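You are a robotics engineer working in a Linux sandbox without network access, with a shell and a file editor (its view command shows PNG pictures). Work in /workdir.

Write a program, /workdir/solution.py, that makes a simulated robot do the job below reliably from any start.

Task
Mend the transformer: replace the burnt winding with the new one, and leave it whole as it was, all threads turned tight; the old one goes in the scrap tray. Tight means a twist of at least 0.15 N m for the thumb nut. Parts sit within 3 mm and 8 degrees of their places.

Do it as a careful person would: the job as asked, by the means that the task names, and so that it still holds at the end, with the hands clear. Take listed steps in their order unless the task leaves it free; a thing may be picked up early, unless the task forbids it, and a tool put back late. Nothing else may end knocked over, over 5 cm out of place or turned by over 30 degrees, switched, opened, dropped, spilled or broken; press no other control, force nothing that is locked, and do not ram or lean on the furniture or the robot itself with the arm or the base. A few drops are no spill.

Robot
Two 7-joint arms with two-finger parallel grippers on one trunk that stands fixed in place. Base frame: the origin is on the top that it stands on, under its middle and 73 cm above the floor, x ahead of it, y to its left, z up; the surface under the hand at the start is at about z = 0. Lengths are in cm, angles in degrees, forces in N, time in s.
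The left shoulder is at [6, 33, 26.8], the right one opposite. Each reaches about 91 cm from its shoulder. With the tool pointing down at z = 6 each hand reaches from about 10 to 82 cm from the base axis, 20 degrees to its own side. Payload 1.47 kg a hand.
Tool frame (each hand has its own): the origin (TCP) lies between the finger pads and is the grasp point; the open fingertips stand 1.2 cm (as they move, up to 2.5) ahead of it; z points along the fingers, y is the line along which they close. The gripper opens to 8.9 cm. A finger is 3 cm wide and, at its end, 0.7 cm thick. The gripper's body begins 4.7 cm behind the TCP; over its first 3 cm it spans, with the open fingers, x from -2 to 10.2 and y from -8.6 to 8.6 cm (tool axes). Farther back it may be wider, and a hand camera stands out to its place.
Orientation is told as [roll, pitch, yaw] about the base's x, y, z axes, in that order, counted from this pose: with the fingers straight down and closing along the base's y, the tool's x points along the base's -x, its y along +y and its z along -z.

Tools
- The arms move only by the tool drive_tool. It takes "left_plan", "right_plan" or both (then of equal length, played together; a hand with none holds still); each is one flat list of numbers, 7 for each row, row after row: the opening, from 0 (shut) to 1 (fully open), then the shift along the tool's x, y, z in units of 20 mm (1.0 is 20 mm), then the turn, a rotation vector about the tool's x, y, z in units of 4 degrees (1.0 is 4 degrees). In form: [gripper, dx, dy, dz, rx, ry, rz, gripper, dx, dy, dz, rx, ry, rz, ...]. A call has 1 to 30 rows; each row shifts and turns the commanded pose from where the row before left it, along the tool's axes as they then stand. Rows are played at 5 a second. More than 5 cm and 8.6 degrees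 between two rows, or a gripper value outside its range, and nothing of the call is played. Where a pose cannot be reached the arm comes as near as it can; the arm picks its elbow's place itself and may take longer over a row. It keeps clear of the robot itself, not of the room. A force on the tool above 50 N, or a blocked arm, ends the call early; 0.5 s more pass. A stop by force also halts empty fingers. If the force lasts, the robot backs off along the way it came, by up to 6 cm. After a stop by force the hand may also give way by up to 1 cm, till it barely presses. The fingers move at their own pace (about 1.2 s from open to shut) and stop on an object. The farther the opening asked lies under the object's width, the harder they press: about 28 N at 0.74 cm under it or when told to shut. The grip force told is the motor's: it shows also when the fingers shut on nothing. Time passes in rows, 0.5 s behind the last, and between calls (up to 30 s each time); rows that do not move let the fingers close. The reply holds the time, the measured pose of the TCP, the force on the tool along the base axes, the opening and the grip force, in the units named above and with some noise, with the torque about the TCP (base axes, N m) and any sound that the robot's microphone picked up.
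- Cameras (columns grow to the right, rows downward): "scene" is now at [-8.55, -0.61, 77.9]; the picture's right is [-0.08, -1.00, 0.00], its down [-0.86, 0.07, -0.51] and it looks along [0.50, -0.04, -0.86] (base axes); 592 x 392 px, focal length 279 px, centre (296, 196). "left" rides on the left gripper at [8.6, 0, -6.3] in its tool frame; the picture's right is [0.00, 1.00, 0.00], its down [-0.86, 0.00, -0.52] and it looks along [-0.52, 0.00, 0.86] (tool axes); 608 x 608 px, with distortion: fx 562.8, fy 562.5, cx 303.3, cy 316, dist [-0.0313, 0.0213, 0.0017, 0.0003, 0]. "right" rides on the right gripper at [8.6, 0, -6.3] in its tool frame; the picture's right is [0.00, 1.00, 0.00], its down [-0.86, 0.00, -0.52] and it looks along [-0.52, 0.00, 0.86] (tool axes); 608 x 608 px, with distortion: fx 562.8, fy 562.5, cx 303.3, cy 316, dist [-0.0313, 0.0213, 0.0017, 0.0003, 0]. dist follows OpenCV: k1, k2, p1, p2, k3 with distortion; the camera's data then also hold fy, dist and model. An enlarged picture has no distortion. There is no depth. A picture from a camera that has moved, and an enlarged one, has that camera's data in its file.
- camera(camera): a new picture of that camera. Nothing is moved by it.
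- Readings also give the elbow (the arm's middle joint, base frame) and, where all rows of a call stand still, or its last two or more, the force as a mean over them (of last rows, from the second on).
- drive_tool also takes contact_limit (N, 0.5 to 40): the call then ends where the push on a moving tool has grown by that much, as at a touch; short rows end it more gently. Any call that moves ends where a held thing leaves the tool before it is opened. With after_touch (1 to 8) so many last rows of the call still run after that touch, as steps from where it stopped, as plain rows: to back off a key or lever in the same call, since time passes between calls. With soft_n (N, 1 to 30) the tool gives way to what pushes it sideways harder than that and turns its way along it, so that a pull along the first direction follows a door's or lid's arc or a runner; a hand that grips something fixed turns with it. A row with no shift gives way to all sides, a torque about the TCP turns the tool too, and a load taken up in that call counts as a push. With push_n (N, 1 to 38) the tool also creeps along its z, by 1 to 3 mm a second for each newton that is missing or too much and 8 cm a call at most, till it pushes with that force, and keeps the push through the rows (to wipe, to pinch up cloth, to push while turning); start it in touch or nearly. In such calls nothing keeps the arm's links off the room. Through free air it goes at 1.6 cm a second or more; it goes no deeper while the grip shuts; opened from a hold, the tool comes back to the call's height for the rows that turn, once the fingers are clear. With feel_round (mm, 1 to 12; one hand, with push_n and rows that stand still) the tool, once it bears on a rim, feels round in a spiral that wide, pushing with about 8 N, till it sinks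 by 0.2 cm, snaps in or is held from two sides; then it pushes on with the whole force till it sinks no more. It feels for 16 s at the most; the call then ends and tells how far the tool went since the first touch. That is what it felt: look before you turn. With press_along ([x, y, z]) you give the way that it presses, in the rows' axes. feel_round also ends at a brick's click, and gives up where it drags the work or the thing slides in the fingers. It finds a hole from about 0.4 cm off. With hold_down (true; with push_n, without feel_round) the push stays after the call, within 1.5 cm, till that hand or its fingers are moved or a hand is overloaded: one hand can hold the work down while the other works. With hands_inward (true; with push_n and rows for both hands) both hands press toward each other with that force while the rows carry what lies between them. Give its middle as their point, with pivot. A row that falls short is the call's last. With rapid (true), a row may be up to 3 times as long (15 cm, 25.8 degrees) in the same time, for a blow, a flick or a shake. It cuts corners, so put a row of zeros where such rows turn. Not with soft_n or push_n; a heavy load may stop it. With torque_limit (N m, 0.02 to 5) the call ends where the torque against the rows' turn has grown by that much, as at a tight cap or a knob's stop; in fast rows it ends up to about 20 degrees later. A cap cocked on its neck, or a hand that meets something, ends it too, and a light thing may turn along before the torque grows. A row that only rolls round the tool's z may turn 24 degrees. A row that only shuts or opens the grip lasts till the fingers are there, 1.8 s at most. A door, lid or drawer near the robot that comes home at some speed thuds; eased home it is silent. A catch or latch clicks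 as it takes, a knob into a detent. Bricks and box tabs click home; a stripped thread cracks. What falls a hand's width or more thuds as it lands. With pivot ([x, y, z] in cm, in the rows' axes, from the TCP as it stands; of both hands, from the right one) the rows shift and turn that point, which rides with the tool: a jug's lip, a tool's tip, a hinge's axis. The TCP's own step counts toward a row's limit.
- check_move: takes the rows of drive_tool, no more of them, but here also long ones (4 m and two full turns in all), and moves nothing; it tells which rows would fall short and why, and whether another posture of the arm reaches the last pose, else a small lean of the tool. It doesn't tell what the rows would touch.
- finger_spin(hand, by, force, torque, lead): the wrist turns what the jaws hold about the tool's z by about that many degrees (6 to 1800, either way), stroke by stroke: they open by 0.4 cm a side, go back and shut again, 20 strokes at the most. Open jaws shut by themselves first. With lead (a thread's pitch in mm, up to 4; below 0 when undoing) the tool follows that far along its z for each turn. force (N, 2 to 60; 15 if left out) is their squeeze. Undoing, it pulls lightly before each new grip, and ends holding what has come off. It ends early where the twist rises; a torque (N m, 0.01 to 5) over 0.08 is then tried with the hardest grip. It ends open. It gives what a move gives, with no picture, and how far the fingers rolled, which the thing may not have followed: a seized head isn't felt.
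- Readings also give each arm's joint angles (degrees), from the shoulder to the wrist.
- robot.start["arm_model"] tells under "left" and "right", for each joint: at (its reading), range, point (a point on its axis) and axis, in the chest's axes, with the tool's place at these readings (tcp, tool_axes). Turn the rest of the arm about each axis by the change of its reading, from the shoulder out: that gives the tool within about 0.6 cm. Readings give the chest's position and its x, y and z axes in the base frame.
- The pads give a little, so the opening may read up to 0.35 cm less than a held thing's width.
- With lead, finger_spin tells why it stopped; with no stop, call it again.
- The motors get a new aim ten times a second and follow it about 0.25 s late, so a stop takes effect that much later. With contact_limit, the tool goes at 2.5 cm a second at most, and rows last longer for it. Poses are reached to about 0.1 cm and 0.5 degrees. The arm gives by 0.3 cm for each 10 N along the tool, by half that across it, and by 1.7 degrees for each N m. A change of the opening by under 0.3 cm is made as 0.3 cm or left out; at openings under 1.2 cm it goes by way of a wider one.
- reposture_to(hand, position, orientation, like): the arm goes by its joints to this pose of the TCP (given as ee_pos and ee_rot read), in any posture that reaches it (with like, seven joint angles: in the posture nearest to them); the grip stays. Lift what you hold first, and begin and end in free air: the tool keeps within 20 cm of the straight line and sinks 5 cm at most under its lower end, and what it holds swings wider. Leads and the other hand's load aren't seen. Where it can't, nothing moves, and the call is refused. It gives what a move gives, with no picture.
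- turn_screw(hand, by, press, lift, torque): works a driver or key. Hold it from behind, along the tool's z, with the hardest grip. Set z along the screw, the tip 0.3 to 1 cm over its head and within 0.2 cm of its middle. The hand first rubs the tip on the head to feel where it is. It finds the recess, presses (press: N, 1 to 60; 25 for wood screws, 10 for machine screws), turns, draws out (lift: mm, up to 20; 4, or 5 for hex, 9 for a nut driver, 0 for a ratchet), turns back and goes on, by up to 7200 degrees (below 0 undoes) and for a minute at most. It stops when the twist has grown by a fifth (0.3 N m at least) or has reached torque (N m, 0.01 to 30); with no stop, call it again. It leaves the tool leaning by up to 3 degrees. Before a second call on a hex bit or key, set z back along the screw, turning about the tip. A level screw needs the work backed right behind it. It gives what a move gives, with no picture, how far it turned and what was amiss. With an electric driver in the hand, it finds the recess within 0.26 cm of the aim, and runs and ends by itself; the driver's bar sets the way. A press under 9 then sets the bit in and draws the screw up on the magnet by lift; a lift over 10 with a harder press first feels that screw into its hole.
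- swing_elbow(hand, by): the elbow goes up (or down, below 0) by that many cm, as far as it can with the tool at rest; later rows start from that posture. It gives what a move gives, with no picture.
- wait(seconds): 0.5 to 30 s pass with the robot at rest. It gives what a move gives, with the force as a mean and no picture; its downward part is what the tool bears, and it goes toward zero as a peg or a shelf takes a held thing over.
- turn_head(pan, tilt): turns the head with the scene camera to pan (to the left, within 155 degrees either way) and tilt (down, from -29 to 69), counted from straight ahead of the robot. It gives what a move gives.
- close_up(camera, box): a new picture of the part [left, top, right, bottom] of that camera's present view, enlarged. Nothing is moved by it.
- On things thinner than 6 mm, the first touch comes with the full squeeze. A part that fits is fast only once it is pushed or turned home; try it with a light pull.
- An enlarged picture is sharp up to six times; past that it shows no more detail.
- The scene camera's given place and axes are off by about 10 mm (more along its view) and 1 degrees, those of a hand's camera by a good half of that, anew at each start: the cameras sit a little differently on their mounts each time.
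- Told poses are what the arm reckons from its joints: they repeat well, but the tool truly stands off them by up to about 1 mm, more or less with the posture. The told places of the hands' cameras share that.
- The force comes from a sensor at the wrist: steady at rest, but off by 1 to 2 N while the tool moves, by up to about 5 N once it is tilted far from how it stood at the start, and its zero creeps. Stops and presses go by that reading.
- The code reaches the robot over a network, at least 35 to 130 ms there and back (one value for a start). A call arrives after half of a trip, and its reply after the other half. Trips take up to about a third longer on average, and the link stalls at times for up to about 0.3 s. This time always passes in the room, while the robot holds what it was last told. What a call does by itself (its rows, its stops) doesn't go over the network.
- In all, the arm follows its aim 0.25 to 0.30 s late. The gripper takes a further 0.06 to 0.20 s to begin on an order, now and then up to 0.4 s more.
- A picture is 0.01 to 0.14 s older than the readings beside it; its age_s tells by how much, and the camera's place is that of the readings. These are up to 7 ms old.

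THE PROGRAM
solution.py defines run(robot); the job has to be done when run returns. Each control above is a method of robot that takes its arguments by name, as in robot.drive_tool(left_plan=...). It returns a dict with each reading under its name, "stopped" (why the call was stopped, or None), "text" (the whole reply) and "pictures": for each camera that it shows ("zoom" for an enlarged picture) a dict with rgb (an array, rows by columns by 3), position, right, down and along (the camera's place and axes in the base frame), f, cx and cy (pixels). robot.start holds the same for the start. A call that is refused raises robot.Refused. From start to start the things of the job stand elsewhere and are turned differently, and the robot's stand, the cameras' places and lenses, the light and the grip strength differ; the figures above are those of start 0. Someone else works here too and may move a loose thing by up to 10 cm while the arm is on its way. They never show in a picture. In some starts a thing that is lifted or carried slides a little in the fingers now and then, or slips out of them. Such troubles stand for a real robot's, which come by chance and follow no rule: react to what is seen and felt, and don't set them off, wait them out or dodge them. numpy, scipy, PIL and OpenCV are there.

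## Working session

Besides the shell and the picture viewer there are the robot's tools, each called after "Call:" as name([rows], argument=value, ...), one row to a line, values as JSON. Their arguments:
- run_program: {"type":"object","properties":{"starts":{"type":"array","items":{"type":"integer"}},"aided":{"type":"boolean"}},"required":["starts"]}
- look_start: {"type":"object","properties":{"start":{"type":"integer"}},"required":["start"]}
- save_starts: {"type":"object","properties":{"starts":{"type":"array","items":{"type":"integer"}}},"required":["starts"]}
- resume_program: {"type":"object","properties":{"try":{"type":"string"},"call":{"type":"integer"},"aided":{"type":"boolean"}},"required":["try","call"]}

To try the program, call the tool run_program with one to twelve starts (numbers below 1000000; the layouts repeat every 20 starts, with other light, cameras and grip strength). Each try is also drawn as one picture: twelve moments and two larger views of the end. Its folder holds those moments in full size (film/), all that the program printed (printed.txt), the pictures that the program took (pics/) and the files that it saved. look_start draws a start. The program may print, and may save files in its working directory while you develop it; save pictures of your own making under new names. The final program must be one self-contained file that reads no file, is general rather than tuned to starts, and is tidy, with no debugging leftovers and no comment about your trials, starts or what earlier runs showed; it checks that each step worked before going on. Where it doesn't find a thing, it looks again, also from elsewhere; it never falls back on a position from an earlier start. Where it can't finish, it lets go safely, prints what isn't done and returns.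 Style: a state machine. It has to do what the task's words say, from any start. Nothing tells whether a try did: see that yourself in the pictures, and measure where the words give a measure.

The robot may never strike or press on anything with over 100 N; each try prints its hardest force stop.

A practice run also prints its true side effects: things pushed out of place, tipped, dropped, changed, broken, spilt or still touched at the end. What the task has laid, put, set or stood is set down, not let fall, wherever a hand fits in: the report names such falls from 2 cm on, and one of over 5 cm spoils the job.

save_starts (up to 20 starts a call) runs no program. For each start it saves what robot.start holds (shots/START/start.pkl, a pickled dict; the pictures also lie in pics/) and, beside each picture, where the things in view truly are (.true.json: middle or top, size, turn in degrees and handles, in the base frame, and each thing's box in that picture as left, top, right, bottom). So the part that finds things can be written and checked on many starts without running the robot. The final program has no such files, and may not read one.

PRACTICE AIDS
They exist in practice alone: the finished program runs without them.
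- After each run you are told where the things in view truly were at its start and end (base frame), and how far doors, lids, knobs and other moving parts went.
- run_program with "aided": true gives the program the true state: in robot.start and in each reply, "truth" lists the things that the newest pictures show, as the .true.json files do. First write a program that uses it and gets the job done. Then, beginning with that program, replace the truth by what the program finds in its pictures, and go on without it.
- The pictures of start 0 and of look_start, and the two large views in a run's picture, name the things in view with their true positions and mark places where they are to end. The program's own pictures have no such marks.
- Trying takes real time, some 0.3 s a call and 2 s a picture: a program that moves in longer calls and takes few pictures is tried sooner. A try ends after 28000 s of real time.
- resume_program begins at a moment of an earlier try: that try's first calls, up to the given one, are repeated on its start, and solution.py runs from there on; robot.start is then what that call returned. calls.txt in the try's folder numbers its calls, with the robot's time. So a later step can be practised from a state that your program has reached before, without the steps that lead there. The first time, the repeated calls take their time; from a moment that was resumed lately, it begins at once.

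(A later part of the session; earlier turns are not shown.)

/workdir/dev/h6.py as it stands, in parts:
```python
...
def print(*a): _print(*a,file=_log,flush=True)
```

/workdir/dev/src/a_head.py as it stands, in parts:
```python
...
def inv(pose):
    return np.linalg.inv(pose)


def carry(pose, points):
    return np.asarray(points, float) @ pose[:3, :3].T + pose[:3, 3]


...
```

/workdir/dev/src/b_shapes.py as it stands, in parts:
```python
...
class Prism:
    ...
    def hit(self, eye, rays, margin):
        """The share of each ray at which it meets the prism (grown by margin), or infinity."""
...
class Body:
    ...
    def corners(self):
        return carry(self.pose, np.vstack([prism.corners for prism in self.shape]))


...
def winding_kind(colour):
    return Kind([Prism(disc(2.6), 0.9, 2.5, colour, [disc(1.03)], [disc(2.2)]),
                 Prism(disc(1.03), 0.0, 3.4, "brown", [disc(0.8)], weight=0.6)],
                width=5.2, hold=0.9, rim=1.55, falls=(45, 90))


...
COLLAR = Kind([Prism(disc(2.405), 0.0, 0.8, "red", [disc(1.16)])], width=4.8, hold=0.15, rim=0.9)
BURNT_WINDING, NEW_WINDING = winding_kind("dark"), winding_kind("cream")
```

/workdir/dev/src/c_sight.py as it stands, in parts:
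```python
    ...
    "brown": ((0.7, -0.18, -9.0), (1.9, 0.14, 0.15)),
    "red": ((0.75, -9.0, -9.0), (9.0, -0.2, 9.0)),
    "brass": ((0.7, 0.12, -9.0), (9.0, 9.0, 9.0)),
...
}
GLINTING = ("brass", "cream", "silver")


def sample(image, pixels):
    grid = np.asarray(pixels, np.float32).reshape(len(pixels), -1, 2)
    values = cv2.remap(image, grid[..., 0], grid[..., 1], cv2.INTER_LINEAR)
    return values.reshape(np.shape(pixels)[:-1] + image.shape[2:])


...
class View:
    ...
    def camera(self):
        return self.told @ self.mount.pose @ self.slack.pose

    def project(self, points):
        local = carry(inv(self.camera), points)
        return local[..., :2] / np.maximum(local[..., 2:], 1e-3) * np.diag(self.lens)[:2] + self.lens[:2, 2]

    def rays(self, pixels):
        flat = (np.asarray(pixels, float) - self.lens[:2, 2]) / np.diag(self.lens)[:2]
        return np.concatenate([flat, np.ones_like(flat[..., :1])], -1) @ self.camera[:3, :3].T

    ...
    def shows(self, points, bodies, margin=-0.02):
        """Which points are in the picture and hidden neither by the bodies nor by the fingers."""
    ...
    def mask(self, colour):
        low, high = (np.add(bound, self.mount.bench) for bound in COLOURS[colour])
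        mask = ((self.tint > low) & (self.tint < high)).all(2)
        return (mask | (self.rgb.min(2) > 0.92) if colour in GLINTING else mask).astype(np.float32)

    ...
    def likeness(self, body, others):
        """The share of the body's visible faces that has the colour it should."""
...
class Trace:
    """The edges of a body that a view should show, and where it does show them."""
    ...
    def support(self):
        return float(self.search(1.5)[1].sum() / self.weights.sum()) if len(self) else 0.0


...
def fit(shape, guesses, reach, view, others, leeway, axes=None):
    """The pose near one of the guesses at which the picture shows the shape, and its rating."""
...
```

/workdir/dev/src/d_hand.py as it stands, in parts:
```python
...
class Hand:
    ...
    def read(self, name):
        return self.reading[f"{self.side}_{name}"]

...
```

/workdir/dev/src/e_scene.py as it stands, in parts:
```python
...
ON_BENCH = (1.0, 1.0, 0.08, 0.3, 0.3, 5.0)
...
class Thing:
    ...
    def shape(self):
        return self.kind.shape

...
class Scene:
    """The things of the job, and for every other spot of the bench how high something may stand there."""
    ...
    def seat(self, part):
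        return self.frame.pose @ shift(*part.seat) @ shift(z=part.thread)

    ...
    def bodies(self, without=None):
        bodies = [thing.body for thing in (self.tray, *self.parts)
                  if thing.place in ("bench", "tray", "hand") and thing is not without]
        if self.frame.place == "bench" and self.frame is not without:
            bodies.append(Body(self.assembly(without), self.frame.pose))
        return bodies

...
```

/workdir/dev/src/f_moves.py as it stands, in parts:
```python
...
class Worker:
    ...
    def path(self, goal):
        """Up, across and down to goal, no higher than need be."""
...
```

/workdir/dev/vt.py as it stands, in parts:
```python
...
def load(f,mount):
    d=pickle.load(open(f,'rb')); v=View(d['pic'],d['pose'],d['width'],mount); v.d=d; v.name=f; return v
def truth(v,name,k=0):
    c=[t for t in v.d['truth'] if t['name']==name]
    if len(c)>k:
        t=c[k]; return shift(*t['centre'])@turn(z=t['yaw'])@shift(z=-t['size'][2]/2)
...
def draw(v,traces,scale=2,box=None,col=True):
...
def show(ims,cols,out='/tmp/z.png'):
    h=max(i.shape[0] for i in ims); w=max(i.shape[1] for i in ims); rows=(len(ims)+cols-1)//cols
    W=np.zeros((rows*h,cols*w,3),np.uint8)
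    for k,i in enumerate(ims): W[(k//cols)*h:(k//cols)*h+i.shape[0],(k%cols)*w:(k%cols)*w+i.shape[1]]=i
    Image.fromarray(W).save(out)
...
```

Call:
run_program(starts=[1,7], aided=true)

```text
start 1: the program ran to its end; ended at 852 s after 446 calls; force stops 0; side effects: none; picture: runs/023_start1/film.png
truly, at the start (base frame, cm): copper coil middle [30.8, 5.2, 5.1], turned -90.0 degrees; new winding middle [26.9, 16.8, 1.7], turned 74.0 degrees; red insulating collar middle [30.8, 0.8, 6.3], turned -90.0 degrees; upper ferrite core middle [30.8, 3.0, 6.8], turned -90.0 degrees; clamp bar middle [30.8, 3.0, 9.1], turned -90.0 degrees; thumb nut middle [30.8, 9.0, 10.3], turned -90.0 degrees; thumb nut middle [30.8, -3.0, 10.3], turned -90.0 degrees; burnt winding middle [30.8, 0.8, 5.1], turned -90.0 degrees; scrap top [29.0, -17.7, 0.4], turned 170.0 degrees; transformer frame middle [30.8, 3.0, 5.3], turned -90.0 degrees; leaflet middle [55.4, -5.5, 13.3], turned -89.0 degrees; scrap tray middle [29.0, -17.7, 1.3], turned 170.0 degrees
truly, at the end (base frame, cm): copper coil middle [30.7, 5.2, 5.1], turned -90.0 degrees; new winding middle [30.7, 0.8, 5.1], turned 58.0 degrees; red insulating collar middle [30.8, 0.8, 6.3], turned -90.0 degrees; upper ferrite core middle [11.1, 9.0, 1.8], turned -90.0 degrees; clamp bar middle [13.1, -6.9, 0.5], turned -89.0 degrees; thumb nut middle [19.1, 3.2, 0.7], turned -163.0 degrees; thumb nut middle [19.1, 11.1, 0.7], turned -145.0 degrees; burnt winding middle [29.0, -17.7, 2.1], turned -160.0 degrees; scrap top [29.0, -17.7, 0.4], turned 170.0 degrees; scrap tray middle [29.0, -17.7, 1.3], turned 170.0 degrees; transformer frame middle [30.7, 3.0, 5.3], turned -90.0 degrees; leaflet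 middle [55.4, -5.5, 13.3], turned -89.0 degrees
set_down: the scrap tray is not where it was
pick: the upper core is not where it was
search: the upper core is not to be seen
search: the upper core is not to be seen
search: the upper core is not to be seen
search: the upper core is not to be seen
search: the upper core is not to be seen
search: the upper core is not to be seen
search: the upper core is not to be seen
not done

start 7: the program ran to its end; ended at 893 s after 484 calls; force stops 0; side effects: none; picture: runs/023_start7/film.png
truly, at the start (base frame, cm): copper coil middle [15.8, -4.8, 5.1], turned -90.0 degrees; new winding middle [-0.7, -15.0, 1.7], turned 103.0 degrees; red insulating collar middle [15.8, -9.2, 6.3], turned -90.0 degrees; upper ferrite core middle [15.8, -7.0, 6.8], turned -90.0 degrees; clamp bar middle [15.8, -7.0, 9.1], turned -90.0 degrees; thumb nut middle [15.8, -1.0, 10.3], turned -90.0 degrees; thumb nut middle [15.8, -13.0, 10.3], turned -90.0 degrees; burnt winding middle [15.8, -9.2, 5.1], turned -90.0 degrees; scrap top [24.0, -38.7, 0.4], turned -90.0 degrees; leaflet middle [40.0, 5.5, 13.3], turned -80.0 degrees; scrap tray middle [24.0, -38.7, 1.3], turned -90.0 degrees; transformer frame middle [15.8, -7.0, 5.3], turned -90.0 degrees; green valve middle [21.6, -62.0, 5.4], turned -45.0 degrees
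truly, at the end (base frame, cm): copper coil middle [15.8, -4.8, 5.1], turned -90.0 degrees; new winding middle [15.7, -9.2, 5.1], turned 176.0 degrees; red insulating collar middle [15.8, -9.1, 6.3], turned -91.0 degrees; upper ferrite core middle [6.9, 13.0, 1.8], turned -90.0 degrees; clamp bar middle [27.0, -19.0, 0.5], turned -90.0 degrees; thumb nut middle [14.9, 9.0, 0.7], turned 44.0 degrees; thumb nut middle [22.9, 8.9, 0.7], turned -86.0 degrees; burnt winding middle [24.0, -38.7, 2.1], turned 121.0 degrees; scrap top [24.0, -38.7, 0.4], turned -90.0 degrees; transformer frame middle [15.8, -7.0, 5.3], turned -90.0 degrees; leaflet middle [40.0, 5.5, 13.3], turned -80.0 degrees; scrap tray middle [24.0, -38.7, 1.3], turned -90.0 degrees
pick: the upper core is not where it was
search: the upper core is not to be seen
search: the upper core is not to be seen
search: the upper core is not to be seen
search: the upper core is not to be seen
search: the upper core is not to be seen
search: the upper core is not to be seen
search: the upper core is not to be seen
not done
```

```bash
cd /workdir && grep -E '^(==|!!|   #|end)' runs/023_start1/log.txt | cut -c1-260 | head -110
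```

```text
== stow  call=0 real=0
== survey  call=7 real=3
   # candidates transformer 11.9s [0.81, 0.81, 0.81, 0.8, 0.79, 0.5] ['transformer mid=[30.66,3.15,6.13] yaw=-91.2 lean=0.3 TRUE [30.8, 3.0, 5.3] yaw=-90.0 tilt=0 err=[-0.14,0.15,0.83]', 'transformer mid=[30.94,2.79,6.06] yaw=-91.2 lean=0.3 TRUE [30.8, 3.0, 5.
== calibrate  call=17 real=22
   # mount [-0.50,0.13,0.91,0.13,0.67,-1.03] [0.78, 0.81, 0.8, 0.81, 0.79, 0.84, 0.85, 0.8, 0.88] transformer mid=[30.74,2.97,5.27] yaw=-90.0 lean=0.0 TRUE [30.8, 3.0, 5.3] yaw=-90.0 tilt=0 err=[-0.06,-0.03,-0.03]
== search scrap tray call=29 real=33
   # candidates scrap tray 1.3s [0.92, 0.83, 0.73, 0.7, 0.19, 0.0] ['scrap tray mid=[28.94,-17.71,1.36] yaw=170.0 lean=0.1 TRUE [29.0, -17.7, 1.3] yaw=170.0 tilt=0 err=[-0.06,-0.01,0.06]', 'scrap tray mid=[28.73,-17.68,1.31] yaw=170.3 lean=0.8 TRUE [29.0, -17.
   # confirm True [0.84] scrap tray mid=[28.94,-17.74,1.31] yaw=170.1 lean=0.6 TRUE [29.0, -17.7, 1.3] yaw=170.0 tilt=0 err=[-0.06,-0.04,0.01]
== search new winding call=32 real=37
   # candidates new winding 8.5s [0.91, 0.87, 0.84, 0.74, 0.72, 0.7] ['new winding mid=[26.82,16.74,1.75] yaw=0.9 lean=0.1 TRUE [26.9, 16.8, 1.7] yaw=74.0 tilt=0 err=[-0.08,-0.06,0.05]', 'new winding mid=[26.81,16.76,1.76] yaw=0.9 lean=0.1 TRUE [26.9, 16.8, 1.
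   # confirm True [0.86] new winding mid=[26.82,16.71,1.80] yaw=0.8 lean=0.1 TRUE [26.9, 16.8, 1.7] yaw=74.0 tilt=0 err=[-0.08,-0.09,0.10]
== unscrew second thumb nut call=35 real=49
   # span (-135, 135)
   # best 0.0s [30.74,8.97,12.39] [104.48,-0.00] wrist 135 room 1.63
   # confirm True [0.83] transformer mid=[30.74,2.98,5.27] yaw=-89.8 lean=0.3 TRUE [30.8, 3.0, 5.3] yaw=-90.0 tilt=0 err=[-0.06,-0.02,-0.03]
   # seated [0.83, 0.88] second thumb nut mid=[30.73,8.99,10.29] yaw=-89.8 lean=0.2 TRUE [30.8, 9.0, 10.3] yaw=-90.0 tilt=0 err=[-0.07,-0.01,-0.01]
== set_down second thumb nut call=85 real=90
   # best 2.6s [19.01,3.01,2.79] [-105.55,-0.20] wrist -4 room 2.35
   # grip True [0.91] in_hand [-0.09,-0.08,2.73] tilt [0.50,-0.21] second thumb nut mid=[18.90,2.85,5.37] yaw=60.4 lean=1.0 TRUE [19.0, 2.9, 5.3] yaw=-163.0 tilt=0 err=[-0.10,-0.05,0.07]
   # touch second thumb nut above 0.03
== unscrew first thumb nut call=93 real=101
   # span (-135, 135)
   # best 0.1s [30.76,-3.01,12.41] [95.47,-0.00] wrist 135 room 1.63
   # confirm True [0.83] transformer mid=[30.64,3.03,5.23] yaw=-89.3 lean=0.0 TRUE [30.7, 3.0, 5.3] yaw=-89.0 tilt=0 err=[-0.06,0.03,-0.07]
   # seated [0.83, 0.85] first thumb nut mid=[30.72,-2.97,10.27] yaw=-89.4 lean=0.0 TRUE [30.8, -3.0, 10.3] yaw=-89.0 tilt=0 err=[-0.08,0.03,-0.03]
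== set_down first thumb nut call=144 real=149
   # best 2.1s [19.00,11.00,2.79] [-99.40,0.01] wrist -7 room 2.73
   # grip True [0.84] in_hand [-0.02,-0.09,2.70] tilt [0.63,-0.17] first thumb nut mid=[18.87,10.95,5.41] yaw=75.9 lean=0.7 TRUE [19.0, 11.0, 5.4] yaw=-145.0 tilt=0 err=[-0.13,-0.05,0.01]
   # touch first thumb nut above 0.05
== pick clamp bar call=152 real=158
   # best 0.0s [30.65,3.03,11.21] [-89.29,-0.00] wrist -35 room 4.21
   # confirm True [0.85] transformer mid=[30.60,3.00,5.28] yaw=-89.5 lean=0.2 TRUE [30.7, 3.0, 5.3] yaw=-90.0 tilt=0 err=[-0.10,-0.00,-0.02]
   # seated [0.85, 0.93] clamp bar mid=[30.59,3.00,9.09] yaw=-89.5 lean=0.5 TRUE [30.7, 3.0, 9.1] yaw=-90.0 tilt=0 err=[-0.11,-0.00,-0.01]
== set_down clamp bar call=160 real=163
   # best 0.2s [13.00,-7.02,2.65] [-89.50,0.47] wrist -16 room 2.30
   # grip True [0.86] in_hand [0.01,-0.08,2.78] tilt [-0.49,0.03] clamp bar mid=[12.91,-7.05,4.97] yaw=-89.4 lean=0.9 TRUE [13.0, -7.0, 5.1] yaw=-89.0 tilt=1 err=[-0.09,-0.05,-0.13]
   # touch clamp bar above -0.09
== pick upper core call=168 real=168
   # best 0.1s [30.60,3.00,9.80] [-89.50,-0.00] wrist -35 room 3.93
   # confirm True [0.84] transformer mid=[30.62,2.98,5.27] yaw=-89.6 lean=0.1 TRUE [30.7, 3.0, 5.3] yaw=-90.0 tilt=0 err=[-0.08,-0.02,-0.03]
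   # seated [0.84, 0.13] upper core mid=[30.61,2.98,6.77] yaw=-89.6 lean=0.1 TRUE [30.7, 3.0, 6.8] yaw=-90.0 tilt=0 err=[-0.09,-0.02,-0.03]
== set_down upper core call=176 real=173
   # best 0.2s [11.01,9.00,4.80] [-89.56,0.05] wrist -7 room 2.32
   # grip True [0.59, 0.5] in_hand [0.02,-0.10,4.69] tilt [-0.58,-0.81] upper core mid=[10.92,8.97,6.47] yaw=-89.3 lean=0.8 TRUE [11.0, 9.0, 6.5] yaw=-89.0 tilt=1 err=[-0.08,-0.03,-0.03]
   # touch upper core above 0.06
== pick collar call=184 real=180
   # best 0.1s [30.63,0.78,8.34] [-89.56,-0.00] wrist -37 room 2.04
   # confirm True [0.85] transformer mid=[30.61,2.98,5.26] yaw=-89.6 lean=0.1 TRUE [30.7, 3.0, 5.3] yaw=-90.0 tilt=0 err=[-0.09,-0.02,-0.04]
   # seated [0.85, 0.94] collar mid=[30.62,0.79,6.34] yaw=-89.6 lean=0.2 TRUE [30.7, 0.8, 6.3] yaw=-90.0 tilt=0 err=[-0.08,-0.01,0.04]
== set_down collar call=192 real=185
   # best 1.8s [17.00,18.99,2.44] [-104.51,0.23] wrist 3 room 1.96
   # grip True [0.91] in_hand [-0.04,-0.09,2.44] tilt [0.27,-0.17] collar mid=[16.98,19.02,5.08] yaw=-104.6 lean=0.2 TRUE [17.1, 19.1, 5.1] yaw=-105.0 tilt=1 err=[-0.12,-0.08,-0.02]
   # touch collar above 0.01
== pick burnt winding call=200 real=194
   # best 0.1s [30.63,0.78,6.52] [-119.56,-0.00] wrist -7 room 0.95
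   # confirm True [0.81] transformer mid=[30.62,2.99,5.27] yaw=-89.5 lean=0.1 TRUE [30.7, 3.0, 5.3] yaw=-90.0 tilt=0 err=[-0.08,-0.01,-0.03]
   # seated [0.81, 0.9] burnt winding mid=[30.69,0.81,5.14] yaw=-89.5 lean=0.3 TRUE [30.8, 0.8, 5.1] yaw=-90.0 tilt=0 err=[-0.11,0.01,0.04]
== set_down burnt winding call=208 real=200
   # best 1.9s [28.92,-17.77,3.59] [169.99,0.23] wrist 44 room 1.84
   # grip True [0.78] in_hand [0.03,-0.01,3.00] tilt [0.04,-0.07] burnt winding mid=[28.86,-17.82,6.89] yaw=-159.9 lean=0.3 TRUE [28.9, -17.8, 6.8] yaw=-160.0 tilt=0 err=[-0.04,-0.02,0.09]
   # confirm False [0.53] scrap tray mid=[28.94,-17.74,1.31] yaw=170.1 lean=0.6 TRUE [29.0, -17.7, 1.3] yaw=170.0 tilt=0 err=[-0.06,-0.04,0.01]
!! setback the scrap tray is not where it was
== recover burnt winding call=211 real=205
== search scrap tray call=212 real=206
   # candidates scrap tray 0.4s [0.72] ['scrap tray mid=[28.97,-17.76,1.31] yaw=170.0 lean=0.7 TRUE [29.0, -17.7, 1.3] yaw=170.0 tilt=0 err=[-0.03,-0.06,0.01]']
   # confirm True [0.72] scrap tray mid=[28.95,-17.74,1.30] yaw=170.0 lean=0.6 TRUE [29.0, -17.7, 1.3] yaw=170.0 tilt=0 err=[-0.05,-0.04,0.00]
== set_down burnt winding call=218 real=210
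   # best 1.6s [28.94,-17.75,3.45] [169.90,-0.58] wrist 44 room 1.84
   # grip True [0.78] in_hand [0.02,0.01,3.02] tilt [0.09,-0.06] burnt winding mid=[28.91,-17.81,6.70] yaw=-160.2 lean=0.5 TRUE [29.0, -17.8, 6.7] yaw=-160.0 tilt=1 err=[-0.09,-0.01,0.00]
   # confirm True [0.55] scrap tray mid=[28.88,-17.68,1.29] yaw=169.6 lean=1.3 TRUE [29.0, -17.7, 1.3] yaw=170.0 tilt=0 err=[-0.12,0.02,-0.01]
   # touch burnt winding above 0.03
== pick new winding call=226 real=217
   # best 0.5s [26.82,16.72,3.23] [-104.23,-0.00] wrist -8 room 2.23
   # confirm True [0.89] new winding mid=[26.80,16.79,1.79] yaw=0.9 lean=0.0 TRUE [26.9, 16.8, 1.7] yaw=74.0 tilt=0 err=[-0.10,-0.01,0.09]
== insert new winding call=233 real=223
   # best 0.1s [30.64,0.80,6.53] [-119.60,-0.05] wrist -6 room 0.95
   # confirm True [0.84] transformer mid=[30.63,3.01,5.25] yaw=-89.5 lean=0.2 TRUE [30.7, 3.0, 5.3] yaw=-90.0 tilt=0 err=[-0.07,0.01,-0.05]
   # grip True [0.79] in_hand [-0.03,-0.08,3.21] tilt [0.15,0.07] new winding mid=[30.57,0.77,13.65] yaw=-14.3 lean=0.2 TRUE [30.7, 0.8, 13.6] yaw=59.0 tilt=0 err=[-0.13,-0.03,0.05]
   # confirm True [0.77] transformer mid=[30.64,3.01,5.27] yaw=-89.5 lean=0.1 TRUE [30.7, 3.0, 5.3] yaw=-90.0 tilt=0 err=[-0.06,0.01,-0.03]
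   # grip True [0.79] in_hand [-0.04,-0.08,3.19] tilt [0.20,0.06] new winding mid=[30.61,0.83,7.30] yaw=-14.5 lean=0.2 TRUE [30.7, 0.8, 7.2] yaw=59.0 tilt=0 err=[-0.09,0.03,0.10]
   # touch new winding above 0.09
== pick collar call=243 real=230
   # best 0.4s [16.94,18.97,2.44] [-104.62,-0.00] wrist 3 room 3.18
   # confirm True [0.88] collar mid=[16.99,19.01,0.49] yaw=-104.0 lean=0.0 TRUE [17.1, 19.0, 0.4] yaw=-105.0 tilt=0 err=[-0.11,0.01,0.09]
== insert collar call=250 real=235
   # best 0.1s [30.66,0.82,8.34] [-90.12,-0.09] wrist -36 room 2.04
   # confirm True [0.83] transformer mid=[30.62,3.01,5.26] yaw=-89.6 lean=0.1 TRUE [30.7, 3.0, 5.3] yaw=-90.0 tilt=0 err=[-0.08,0.01,-0.04]
   # grip True [0.73] in_hand [-0.01,-0.10,2.51] tilt [0.52,-0.08] collar mid=[30.55,0.79,12.28] yaw=-89.7 lean=0.6 TRUE [30.7, 0.8, 12.3] yaw=-90.0 tilt=0 err=[-0.15,-0.01,-0.02]
   # confirm True [0.77] transformer mid=[30.62,2.99,5.27] yaw=-89.6 lean=0.2 TRUE [30.7, 3.0, 5.3] yaw=-90.0 tilt=0 err=[-0.08,-0.01,-0.03]
   # grip True [0.72] in_hand [-0.01,-0.09,2.50] tilt [0.52,-0.07] collar mid=[30.64,0.85,7.83] yaw=-89.7 lean=0.2 TRUE [30.7, 0.9, 7.8] yaw=-90.0 tilt=1 err=[-0.06,-0.05,0.03]
   # touch collar above 0.04
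== pick upper core call=260 real=242
   # best 0.1s [11.04,8.93,4.80] [-89.43,-0.00] wrist -7 room 2.85
   # confirm False [0.14] upper core mid=[11.04,8.93,1.77] yaw=-89.4 lean=0.0 TRUE [11.1, 9.0, 1.8] yaw=-90.0 tilt=0 err=[-0.06,-0.07,-0.03]
!! setback the upper core is not where it was
== recover upper core call=263 real=244
== search upper core call=264 real=244
   # candidates upper core 0.7s [0.0, 0.0, 0.0, 0.0, 0.0, 0.0] []
   # candidates upper core 0.7s [0.0, 0.0, 0.0, 0.0, 0.0, 0.0] []
   # candidates upper core 0.7s [0.0, 0.0, 0.0, 0.0, 0.0, 0.0] []
   # candidates upper core 0.7s [0.0, 0.0, 0.0, 0.0, 0.0, 0.0] []
   # candidates upper core 3.4s [0.0, 0.0, 0.0, 0.0, 0.0, 0.0] []
!! setback the upper core is not to be seen
== recover upper core call=287 real=270
== search upper core call=288 real=271
   # candidates upper core 0.7s [0.0, 0.0, 0.0, 0.0, 0.0, 0.0] []
   # candidates upper core 0.8s [0.0, 0.0, 0.0, 0.0, 0.0, 0.0] []
   # candidates upper core 0.7s [0.0, 0.0, 0.0, 0.0, 0.0, 0.0] []
   # candidates upper core 1.6s [0.59, 0.56, 0.55, 0.52, 0.51, 0.5] ['upper core mid=[-1.74,3.38,1.78] yaw=0.1 lean=0.0 TRUE [11.1, 9.0, 1.8] yaw=-90.0 tilt=0 err=[-12.84,-5.62,-0.02]', 'upper core mid=[-1.22,3.37,1.77] yaw=-0.3 lean=180.0 TRUE [11.1, 9.0, 1.8
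   # confirm False [0.34] upper core mid=[-1.74,3.38,1.78] yaw=0.1 lean=0.0 TRUE [11.1, 9.0, 1.8] yaw=-90.0 tilt=0 err=[-12.84,-5.62,-0.02]
```

```bash
cd /workdir && sed -n '/== unscrew second/,/== set_down second/p' runs/023_start1/log.txt | cut -c1-210 | sed 's/ J=\[[^]]*\]//' | sed -n '5,32p;48,60p'; grep -E '# grip' runs/023_start7/log.txt | cut -c1-200; ls runs/023_start1/v*.pkl | sed -n '14,32p' | xargs -n1 basename | tr '\n' ' '
```

```text
37 D {right: 13} t=84.5 p=[30.75,8.94,14.74] r=[0.2,-0.1,104.7] F=[0.1,0.1,0.5] M=[-0.01,0.01,0.0] w=3.84 g=0.0 
38 camera v012_unscrew
   # confirm True [0.83] transformer mid=[30.74,2.98,5.27] yaw=-89.8 lean=0.3 TRUE [30.8, 3.0, 5.3] yaw=-90.0 tilt=0 err=[-0.06,-0.02,-0.03]
   # seated [0.83, 0.88] second thumb nut mid=[30.73,8.99,10.29] yaw=-89.8 lean=0.2 TRUE [30.8, 9.0, 10.3] yaw=-90.0 tilt=0 err=[-0.07,-0.01,-0.01]
39 D {right: 2} t=86.0 p=[30.66,9.0,14.78] r=[0.1,-0.1,104.7] F=[0.3,0.0,0.5] M=[0.0,0.04,0.0] w=3.84 g=0.1 
40 D {right: 5, contact_limit: 6} t=87.6 p=[30.77,9.0,12.35] r=[0.2,-0.1,104.2] F=[0.2,0.2,0.5] M=[-0.03,0.03,0.0] w=3.84 g=0.1 
41 finger_spin {hand: right, by: -45, force: 45, torque: 0.8, lead: -1.0} t=94.0 p=[30.76,9.03,12.45] r=[0.2,-0.1,149.5] F=[0.4,0.1,0.4] M=[-0.01,0.05,0.0] w=3.84 g=0.0 fingers rolled: -
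42 D {right: 1} t=94.9 p=[30.76,9.03,12.45] r=[0.2,-0.1,149.5] F=[0.3,0.4,0.4] M=[-0.05,0.03,0.0] w=3.84 g=0.0 
43 D {right: 2} t=96.0 p=[30.74,9.03,12.42] r=[0.2,-0.1,104.2] F=[0.3,0.2,0.6] M=[-0.03,0.04,0.0] w=3.84 g=0.2 
44 D {right: 2} t=97.0 p=[30.77,8.99,12.34] r=[-0.5,0.1,104.3] F=[0.2,0.2,0.5] M=[-0.03,0.02,0.0] w=3.84 g=0.0 
45 D {right: 1} t=98.4 p=[30.77,8.99,12.35] r=[-0.5,0.1,104.3] F=[0.4,0.5,0.4] M=[-0.05,0.03,-0.01] w=2.6 g=28.2 
46 D {right: 12} t=101.4 p=[30.76,8.97,12.43] r=[0.1,-0.2,14.7] F=[0.0,-0.5,2.6] M=[0.06,-0.01,-0.02] w=2.6 g=27.8 
47 D {right: 1} t=102.6 p=[30.74,8.99,12.35] r=[0.0,-0.2,14.3] F=[0.3,0.0,0.3] M=[-0.01,0.04,0.0] w=3.88 g=0.0 
48 D {right: 12} t=105.7 p=[30.75,9.0,12.31] r=[-0.1,0.1,104.3] F=[0.5,0.2,0.3] M=[-0.02,0.07,-0.01] w=3.88 g=0.0 
49 D {right: 2} t=106.6 p=[30.72,9.01,12.48] r=[-0.1,0.1,104.4] F=[0.3,-0.2,0.5] M=[0.02,0.04,0.0] w=3.88 g=0.0 
50 D {right: 1} t=108.0 p=[30.76,9.02,12.49] r=[-0.1,0.1,104.4] F=[2.1,0.5,0.6] M=[0.01,0.02,0.0] w=2.6 g=27.4 
51 D {right: 12} t=111.2 p=[30.78,8.99,12.57] r=[0.3,-0.2,14.9] F=[2.5,2.0,2.1] M=[0.1,-0.05,-0.02] w=2.6 g=27.5 
52 D {right: 1} t=112.2 p=[30.71,8.91,12.43] r=[0.2,-0.1,14.5] F=[0.2,-0.1,0.4] M=[0.01,0.02,0.0] w=3.88 g=0.0 
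53 D {right: 12} t=115.2 p=[30.76,8.95,12.46] r=[-0.2,0.1,104.5] F=[0.1,0.1,0.4] M=[-0.01,0.01,0.01] w=3.88 g=0.1 
54 D {right: 2} t=116.3 p=[30.73,8.96,12.46] r=[-0.2,0.1,104.8] F=[0.1,0.0,0.5] M=[0.0,0.0,0.01] w=3.88 g=0.1 
55 D {right: 1} t=117.5 p=[30.76,8.95,12.49] r=[-0.3,0.0,104.8] F=[1.9,0.7,0.4] M=[0.02,-0.03,0.01] w=2.6 g=27.5 
56 D {right: 12} t=120.5 p=[30.76,8.99,12.54] r=[0.2,-0.1,15.0] F=[1.4,-0.4,1.0] M=[-0.04,0.0,-0.02] w=2.6 g=28.0 
57 D {right: 1} t=121.7 p=[30.71,9.0,12.52] r=[0.2,-0.1,15.0] F=[0.3,0.1,0.9] M=[-0.01,0.03,0.0] w=3.88 g=0.0 
58 D {right: 12} t=124.7 p=[30.69,8.97,12.52] r=[0.1,-0.2,104.5] F=[0.4,-0.3,0.5] M=[0.03,0.05,-0.01] w=3.88 g=0.0 
59 D {right: 2} t=125.7 p=[30.72,8.99,12.56] r=[0.0,-0.2,104.7] F=[0.3,-0.1,0.4] M=[0.01,0.03,0.0] w=3.88 g=0.0 
60 D {right: 1} t=127.1 p=[30.77,8.99,12.67] r=[-0.1,-0.3,104.7] F=[2.0,0.7,0.6] M=[-0.03,0.0,0.0] w=2.6 g=28.0 
61 D {right: 12} t=130.1 p=[30.76,9.01,12.74] r=[-0.1,-0.1,14.8] F=[-0.2,-0.8,3.4] M=[-0.07,0.01,-0.02] w=2.6 g=27.6 
62 D {right: 1} t=131.2 p=[30.71,8.98,12.59] r=[-0.1,-0.1,14.8] F=[0.2,0.0,0.3] M=[0.0,0.03,0.0] w=3.88 g=0.1 
78 D {right: 4} t=161.7 p=[30.62,9.01,12.9] r=[0.1,0.2,14.7] F=[-0.4,3.7,-3.8] M=[0.04,-0.01,0.0] w=2.6 g=27.9 
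79 D {right: 1} t=163.3 p=[30.62,9.01,12.89] r=[0.0,0.2,14.8] F=[-0.2,0.1,0.4] M=[-0.01,-0.03,0.0] w=3.88 g=0.0 
80 D {right: 12} t=166.3 p=[30.68,9.03,13.16] r=[-0.1,-0.2,104.5] F=[0.3,0.0,0.7] M=[0.0,0.04,0.0] w=3.88 g=0.0 
81 D {right: 2} t=167.3 p=[30.67,8.99,12.9] r=[0.0,-0.1,104.8] F=[0.0,0.3,0.6] M=[-0.04,0.0,0.0] w=3.88 g=0.1 
82 D {right: 1} t=168.7 p=[30.66,8.99,12.9] r=[0.0,-0.1,104.8] F=[-0.3,0.1,0.7] M=[-0.04,0.02,0.0] w=2.6 g=27.8 
83 D {right: 12} t=171.8 p=[30.66,8.99,12.97] r=[0.1,0.0,14.8] F=[-1.6,0.3,3.0] M=[-0.03,0.03,0.0] w=2.6 g=28.0 
84 D {right: 4} t=173.2 p=[30.66,8.98,13.1] r=[0.2,0.1,15.0] F=[-1.7,2.3,-0.5] M=[0.08,0.02,0.0] w=2.6 g=27.9 
85 D {right: 3} t=174.4 p=[30.75,8.95,14.81] r=[0.1,0.0,14.7] F=[0.2,0.0,-0.1] M=[-0.01,0.02,0.0] w=2.6 g=28.1 
== set_down second thumb nut call=85 real=90
   # grip True [0.92] in_hand [0.16,-0.01,2.67] tilt [1.90,-0.13] second thumb nut mid=[14.99,9.22,5.32] yaw=60.0 lean=2.0 TRUE [14.9, 9.1, 5.3] yaw=44.0 tilt=0 err=[0.09,0.12,0.02]
   # grip True [0.92] in_hand [0.02,0.07,2.75] tilt [0.36,0.20] first thumb nut mid=[22.94,9.04,5.36] yaw=149.7 lean=0.3 TRUE [22.8, 9.0, 5.4] yaw=-86.0 tilt=1 err=[0.14,0.04,-0.04]
   # grip True [0.77] in_hand [-0.02,-0.02,2.79] tilt [-0.06,-0.06] clamp bar mid=[26.98,-19.05,4.98] yaw=-90.4 lean=0.7 TRUE [26.9, -19.1, 5.2] yaw=-90.0 tilt=1 err=[0.08,0.05,-0.22]
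   # grip False [0.41, 0.41] in_hand [0.00,0.00,4.80] tilt [0.06,-0.17] upper core mid=[6.96,13.06,6.28] yaw=-90.2 lean=0.2 TRUE [6.9, 13.0, 6.4] yaw=-90.0 tilt=1 err=[0.06,0.06,-0.12]
   # grip True [0.76] in_hand [0.04,-0.02,2.40] tilt [0.43,-0.18] collar mid=[16.96,17.07,5.03] yaw=-90.6 lean=0.1 TRUE [16.9, 17.0, 5.0] yaw=-90.0 tilt=1 err=[0.06,0.07,0.03]
   # grip True [0.71] in_hand [-0.09,-0.01,3.11] tilt [-0.14,0.22] burnt winding mid=[24.03,-38.71,6.72] yaw=120.6 lean=0.9 TRUE [24.0, -38.7, 6.7] yaw=121.0 tilt=1 err=[0.03,-0.01,0.02]
   # grip True [0.8] in_hand [0.01,0.04,3.22] tilt [0.34,0.18] new winding mid=[15.85,-9.08,13.61] yaw=74.6 lean=0.5 TRUE [15.8, -9.2, 13.7] yaw=177.0 tilt=0 err=[0.05,0.12,-0.09]
   # grip True [0.7, 0.7] in_hand [0.02,0.01,3.21] tilt [0.08,0.16] new winding mid=[15.72,-9.06,7.24] yaw=74.6 lean=0.3 TRUE [15.7, -9.2, 7.3] yaw=176.0 tilt=0 err=[0.02,0.14,-0.06]
   # grip True [0.75] in_hand [-0.01,-0.05,2.53] tilt [0.76,-0.10] collar mid=[15.72,-9.08,12.34] yaw=-90.6 lean=0.9 TRUE [15.7, -9.2, 12.4] yaw=-91.0 tilt=0 err=[0.02,0.12,-0.06]
   # grip True [0.75] in_hand [-0.04,-0.02,2.49] tilt [0.60,-0.27] collar mid=[15.81,-9.19,7.88] yaw=-90.6 lean=0.4 TRUE [15.8, -9.3, 7.9] yaw=-91.0 tilt=1 err=[0.01,0.11,-0.02]
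v014_unscrew.pkl v015_set_down.pkl v016_pick.pkl v017_set_down.pkl v018_pick.pkl v019_set_down.pkl v020_pick.pkl v021_set_down.pkl v022_pick.pkl v023_set_down.pkl v024_search.pkl v025_search.pkl v026_set_down.pkl v027_pick.pkl v028_insert.pkl v029_insert.pkl v030_pick.pkl v031_insert.pkl v032_insert.pkl 
```

```bash
cd /workdir && cat dev/dump.py; python3 dev/dump.py 4 400 runs/023_start1/v01[78]* runs/023_start1/v03[4-6]* runs/023_start7/v01[78]* runs/023_start7/v032*
```

```text
import sys,pickle,numpy as np
from PIL import Image,ImageDraw
cols=int(sys.argv[1]); size=int(sys.argv[2]); fs=sys.argv[3:]
rows=(len(fs)+cols-1)//cols
im=Image.new('RGB',(cols*size,rows*size))
for i,f in enumerate(fs):
    d=pickle.load(open(f,'rb')); p=Image.fromarray(d['pic']['rgb']).resize((size,size))
    ImageDraw.Draw(p).text((3,3),f.split('/')[-1],fill=(255,255,0))
    im.paste(p,((i%cols)*size,(i//cols)*size))
im.save('/tmp/z.png')
```

View /tmp/z.png

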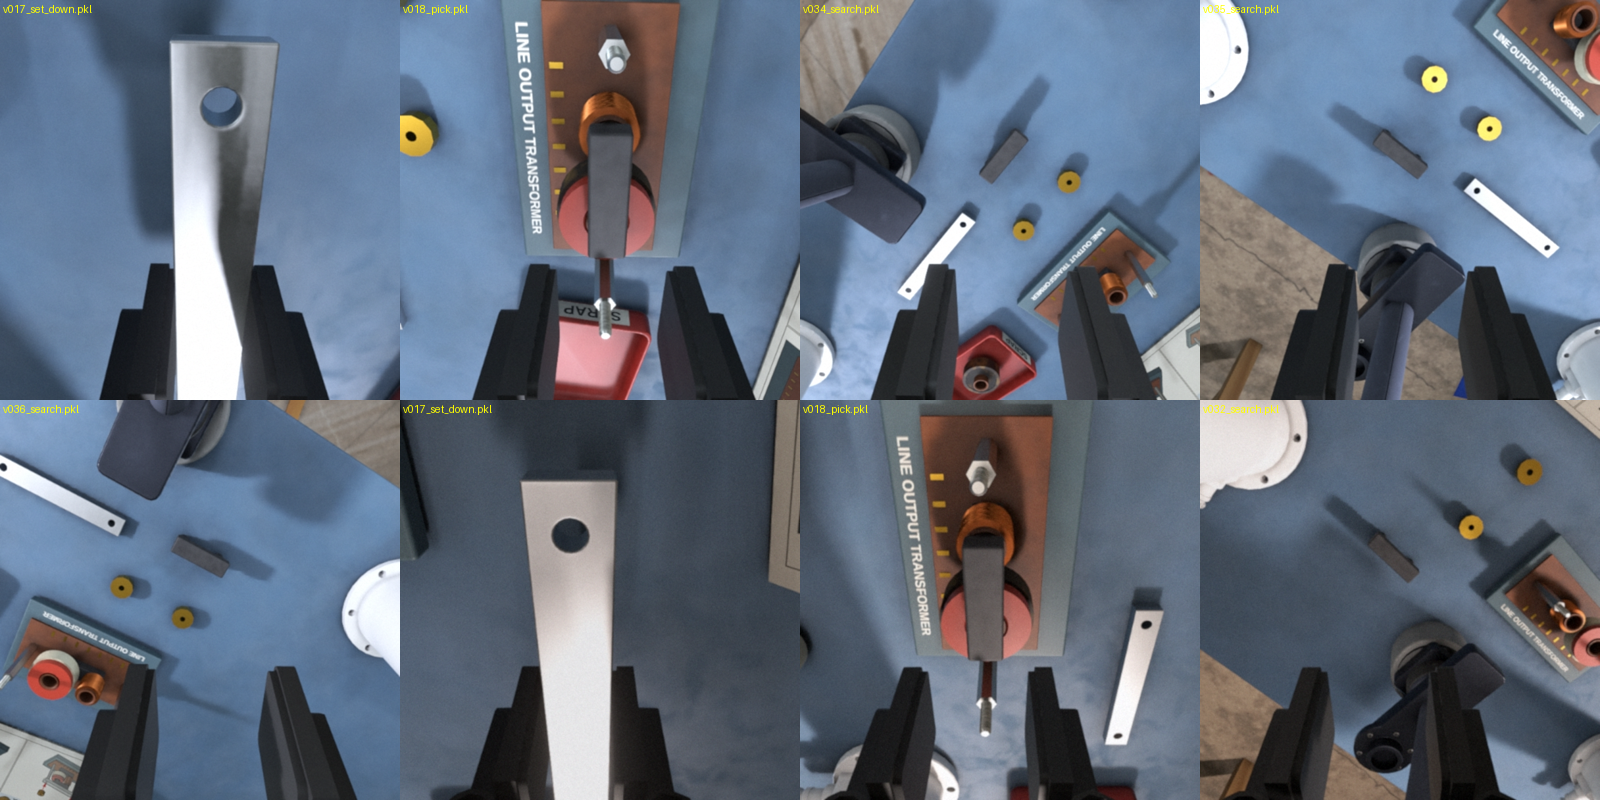

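```bash
cd /workdir && cat >> dev/vt.py <<'E'
def scene_for(f,after=False):
    """Scene as the program knew it before the state in which picture f was taken, and the view."""
    d=pickle.load(open(f,'rb')); ss=sorted(glob.glob(os.path.dirname(f)+'/s*.pkl'))
    s=[x for x in ss if int(os.path.basename(x)[1:5])<d['call']][-1]; st=pickle.load(open(s,'rb'))
    S=Scene(); S.mount.pose,S.mount.bench=st['mount']; S.heights=st['heights'].astype(float); S.st=st
    v=load(f,S.mount)
    for t,(n,place,pose,thread,tight) in zip((S.frame,S.tray,*S.parts),st['things']):
        t.place,t.pose,t.thread,t.tight=place,pose,thread,tight
        if place=='hand': t.pose=v.tool@st['in_hand']
        if place=='frame' and S.frame.pose is not None: t.pose=S.seat(t)
    return S,v
def render(v,b,others):
    px=v.project(b.corners()); lo,hi=np.maximum(px.min(0),0),np.minimum(px.max(0),607)
    if (hi<=lo).any(): return None
    g=np.mgrid[lo[0]:hi[0]:30j,lo[1]:hi[1]:30j].reshape(2,-1).T
    back=inv(b.pose); eye=carry(back,v.camera[:3,3]); rays=v.rays(g)@back[:3,:3].T
    a=np.array([p.hit(eye,rays,-0.15) for p in b.shape]); o=np.array([p.hit(eye,rays,0.1) for p in b.shape])
    k=a.argmin(0); ok=np.isfinite(a.min(0))&(o.argmin(0)==k)
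    pts=carry(b.pose,eye+rays[ok]*a.min(0)[ok,None]); s=v.shows(pts,others,0.15)
    return g[ok][s],k[ok][s]
E
cat > dev/t8.py <<'E'
exec(open('/workdir/dev/vt.py').read())
C={}
for d in sys.argv[1:]:
  for f in sorted(glob.glob(d+'/v*.pkl'))[9:60]:
    S,v=scene_for(f)
    for t in (S.tray,*S.parts):
        if t.pose is None or t.place=='lost' and t.name!='upper core': continue
        r=render(v,t.body,S.bodies(t))
        if r is None or len(r[0])<100: continue
        c=sample(v.tint,r[0])-S.mount.bench
        m=r[1]==0
        if m.sum()>50: C.setdefault(t.name.split()[-1]+t.name[:3]*(t.kind.rim==1.55),[]).append((c[m],sample(v.mask(t.shape[0].colour),r[0][m]).mean(),f))
for k in sorted(C):
    c=np.vstack([x[0] for x in C[k]]); print(k,len(C[k]),*[np.percentile(c[:,q],[3,15,50,85,97]).round(2) for q in range(3)],'likeness',np.percentile([x[1] for x in C[k]],[0,5,25,50]).round(2),min(C[k],key=lambda x:x[1])[2][5:])
E
python3 dev/t8.py runs/023_start1 runs/023_start7
```

```text
bar 60 [0.11 0.27 0.34 0.44 0.44] [-0.02 -0.01 -0.    0.    0.01] [-0.42  0.22  0.58  0.78  0.85] likeness [0.62 0.78 0.84 0.97] 023_start7/v037_search.pkl
collar 46 [0.57 0.86 1.19 1.43 1.51] [-0.37 -0.36 -0.31 -0.21 -0.11] [-0.97 -0.38 -0.13  0.18  0.49] likeness [0.39 0.44 0.89 0.99] 023_start7/v016_pick.pkl
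core 52 [0.23 0.3  0.34 0.35 0.36] [-0.04 -0.03 -0.03 -0.02 -0.01] [-1.07 -0.61 -0.4  -0.26 -0.07] likeness [0.   0.02 0.06 0.1 ] 023_start1/v047_search.pkl
nut 119 [0.85 1.16 1.53 1.64 1.73] [0.16 0.28 0.35 0.39 0.43] [-1.12 -0.73 -0.32  0.22  0.45] likeness [0.77 0.95 0.97 0.99] 023_start7/v013_set_down.pkl
tray 25 [0.69 0.82 1.15 1.32 1.48] [-0.46 -0.42 -0.36 -0.22 -0.18] [-1.14 -0.78 -0.39  0.08  0.33] likeness [0.1  0.27 0.87 1.  ] 023_start1/v016_pick.pkl
windingbur 26 [0.4  0.43 0.53 0.77 1.21] [-0.17 -0.05 -0.02 -0.01  0.02] [-1.53 -1.23 -0.71 -0.41 -0.21] likeness [0.21 0.23 0.31 0.71] 023_start7/v044_search.pkl
windingnew 16 [0.42 0.5  0.58 0.93 1.01] [0.02 0.03 0.05 0.15 0.18] [-0.91 -0.54 -0.    0.38  0.6 ] likeness [0.46 0.47 0.63 0.81] 023_start7/v029_insert.pkl
```

```bash
cd /workdir && python3 - <<'E'
s=open('dev/src/c_sight.py').read()
i=s.index('    "red": (('); j=s.index('}\nGLINTING')
s=s[:i]+'''    "red": ((0.55, -9.0, -9.0), (9.0, -0.15, 9.0)),
    "brass": ((0.7, 0.12, -9.0), (9.0, 9.0, 9.0)),
    "cream": ((0.35, 0.005, -0.9), (1.1, 0.22, 9.0)),
    "silver": ((0.15, -0.06, -0.9), (0.55, 0.04, 9.0)),
    "grey": ((0.17, -0.09, -1.8), (0.7, 0.02, 0.15)),
    "sooty": ((0.3, -0.2, -9.0), (1.3, 0.05, -0.1)),
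'''+s[j:]
open('dev/src/c_sight.py','w').write(s)
s=open('dev/src/b_shapes.py').read()
s=s.replace('winding_kind("dark")','winding_kind("sooty")').replace('"dark"','"grey"')
open('dev/src/b_shapes.py','w').write(s)
E
cat > /tmp/t.py <<'E'
exec(open('/workdir/dev/vt.py').read())
ims=[]
for f,n in (('023_start1/v023_set_down','tray'),('023_start1/v010_search','tray'),('023_start7/v023_set_down','tray'),('023_start7/v019_set_down',1),('023_start1/v019_set_down',1),('023_start7/v017_set_down',2)):
    S,v=scene_for('/workdir/runs/'+f+'.pkl'); t=S.tray if n=='tray' else S.cover[n]
    if t.pose is None: t.pose=truth(v,'scrap tray')
    P,m=fit(t.shape,[t.pose],0.8,v,S.bodies(t),*((ON_BENCH,) if n=='tray' else ((0.5, 0.03, 0.2, 0.5, 5.0, 0.5),v.tool))); b=Body(t.shape,P); tr=Trace(b,v,S.bodies(t)); print(f,m,tr.support(),v.likeness(b,S.bodies(t)))
    ims.append(draw(v,[tr],1))
show(ims,3)
E
python3 /tmp/t.py
```

```text
023_start1/v023_set_down 0.6098247369330555 0.6098247369330555 1.0
023_start1/v010_search 0.8421791184072354 0.8421791184072354 1.0
023_start7/v023_set_down 0.6267242879180983 0.6267242879180983 0.995192289352417
023_start7/v019_set_down 0.7983316248118129 0.7983316248118129 0.7449927926063538
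023_start1/v019_set_down 0.6390840445756019 0.6390840445756019 0.9756364822387695
023_start7/v017_set_down 0.771962727623208 0.771962727623208 0.9807169437408447
```

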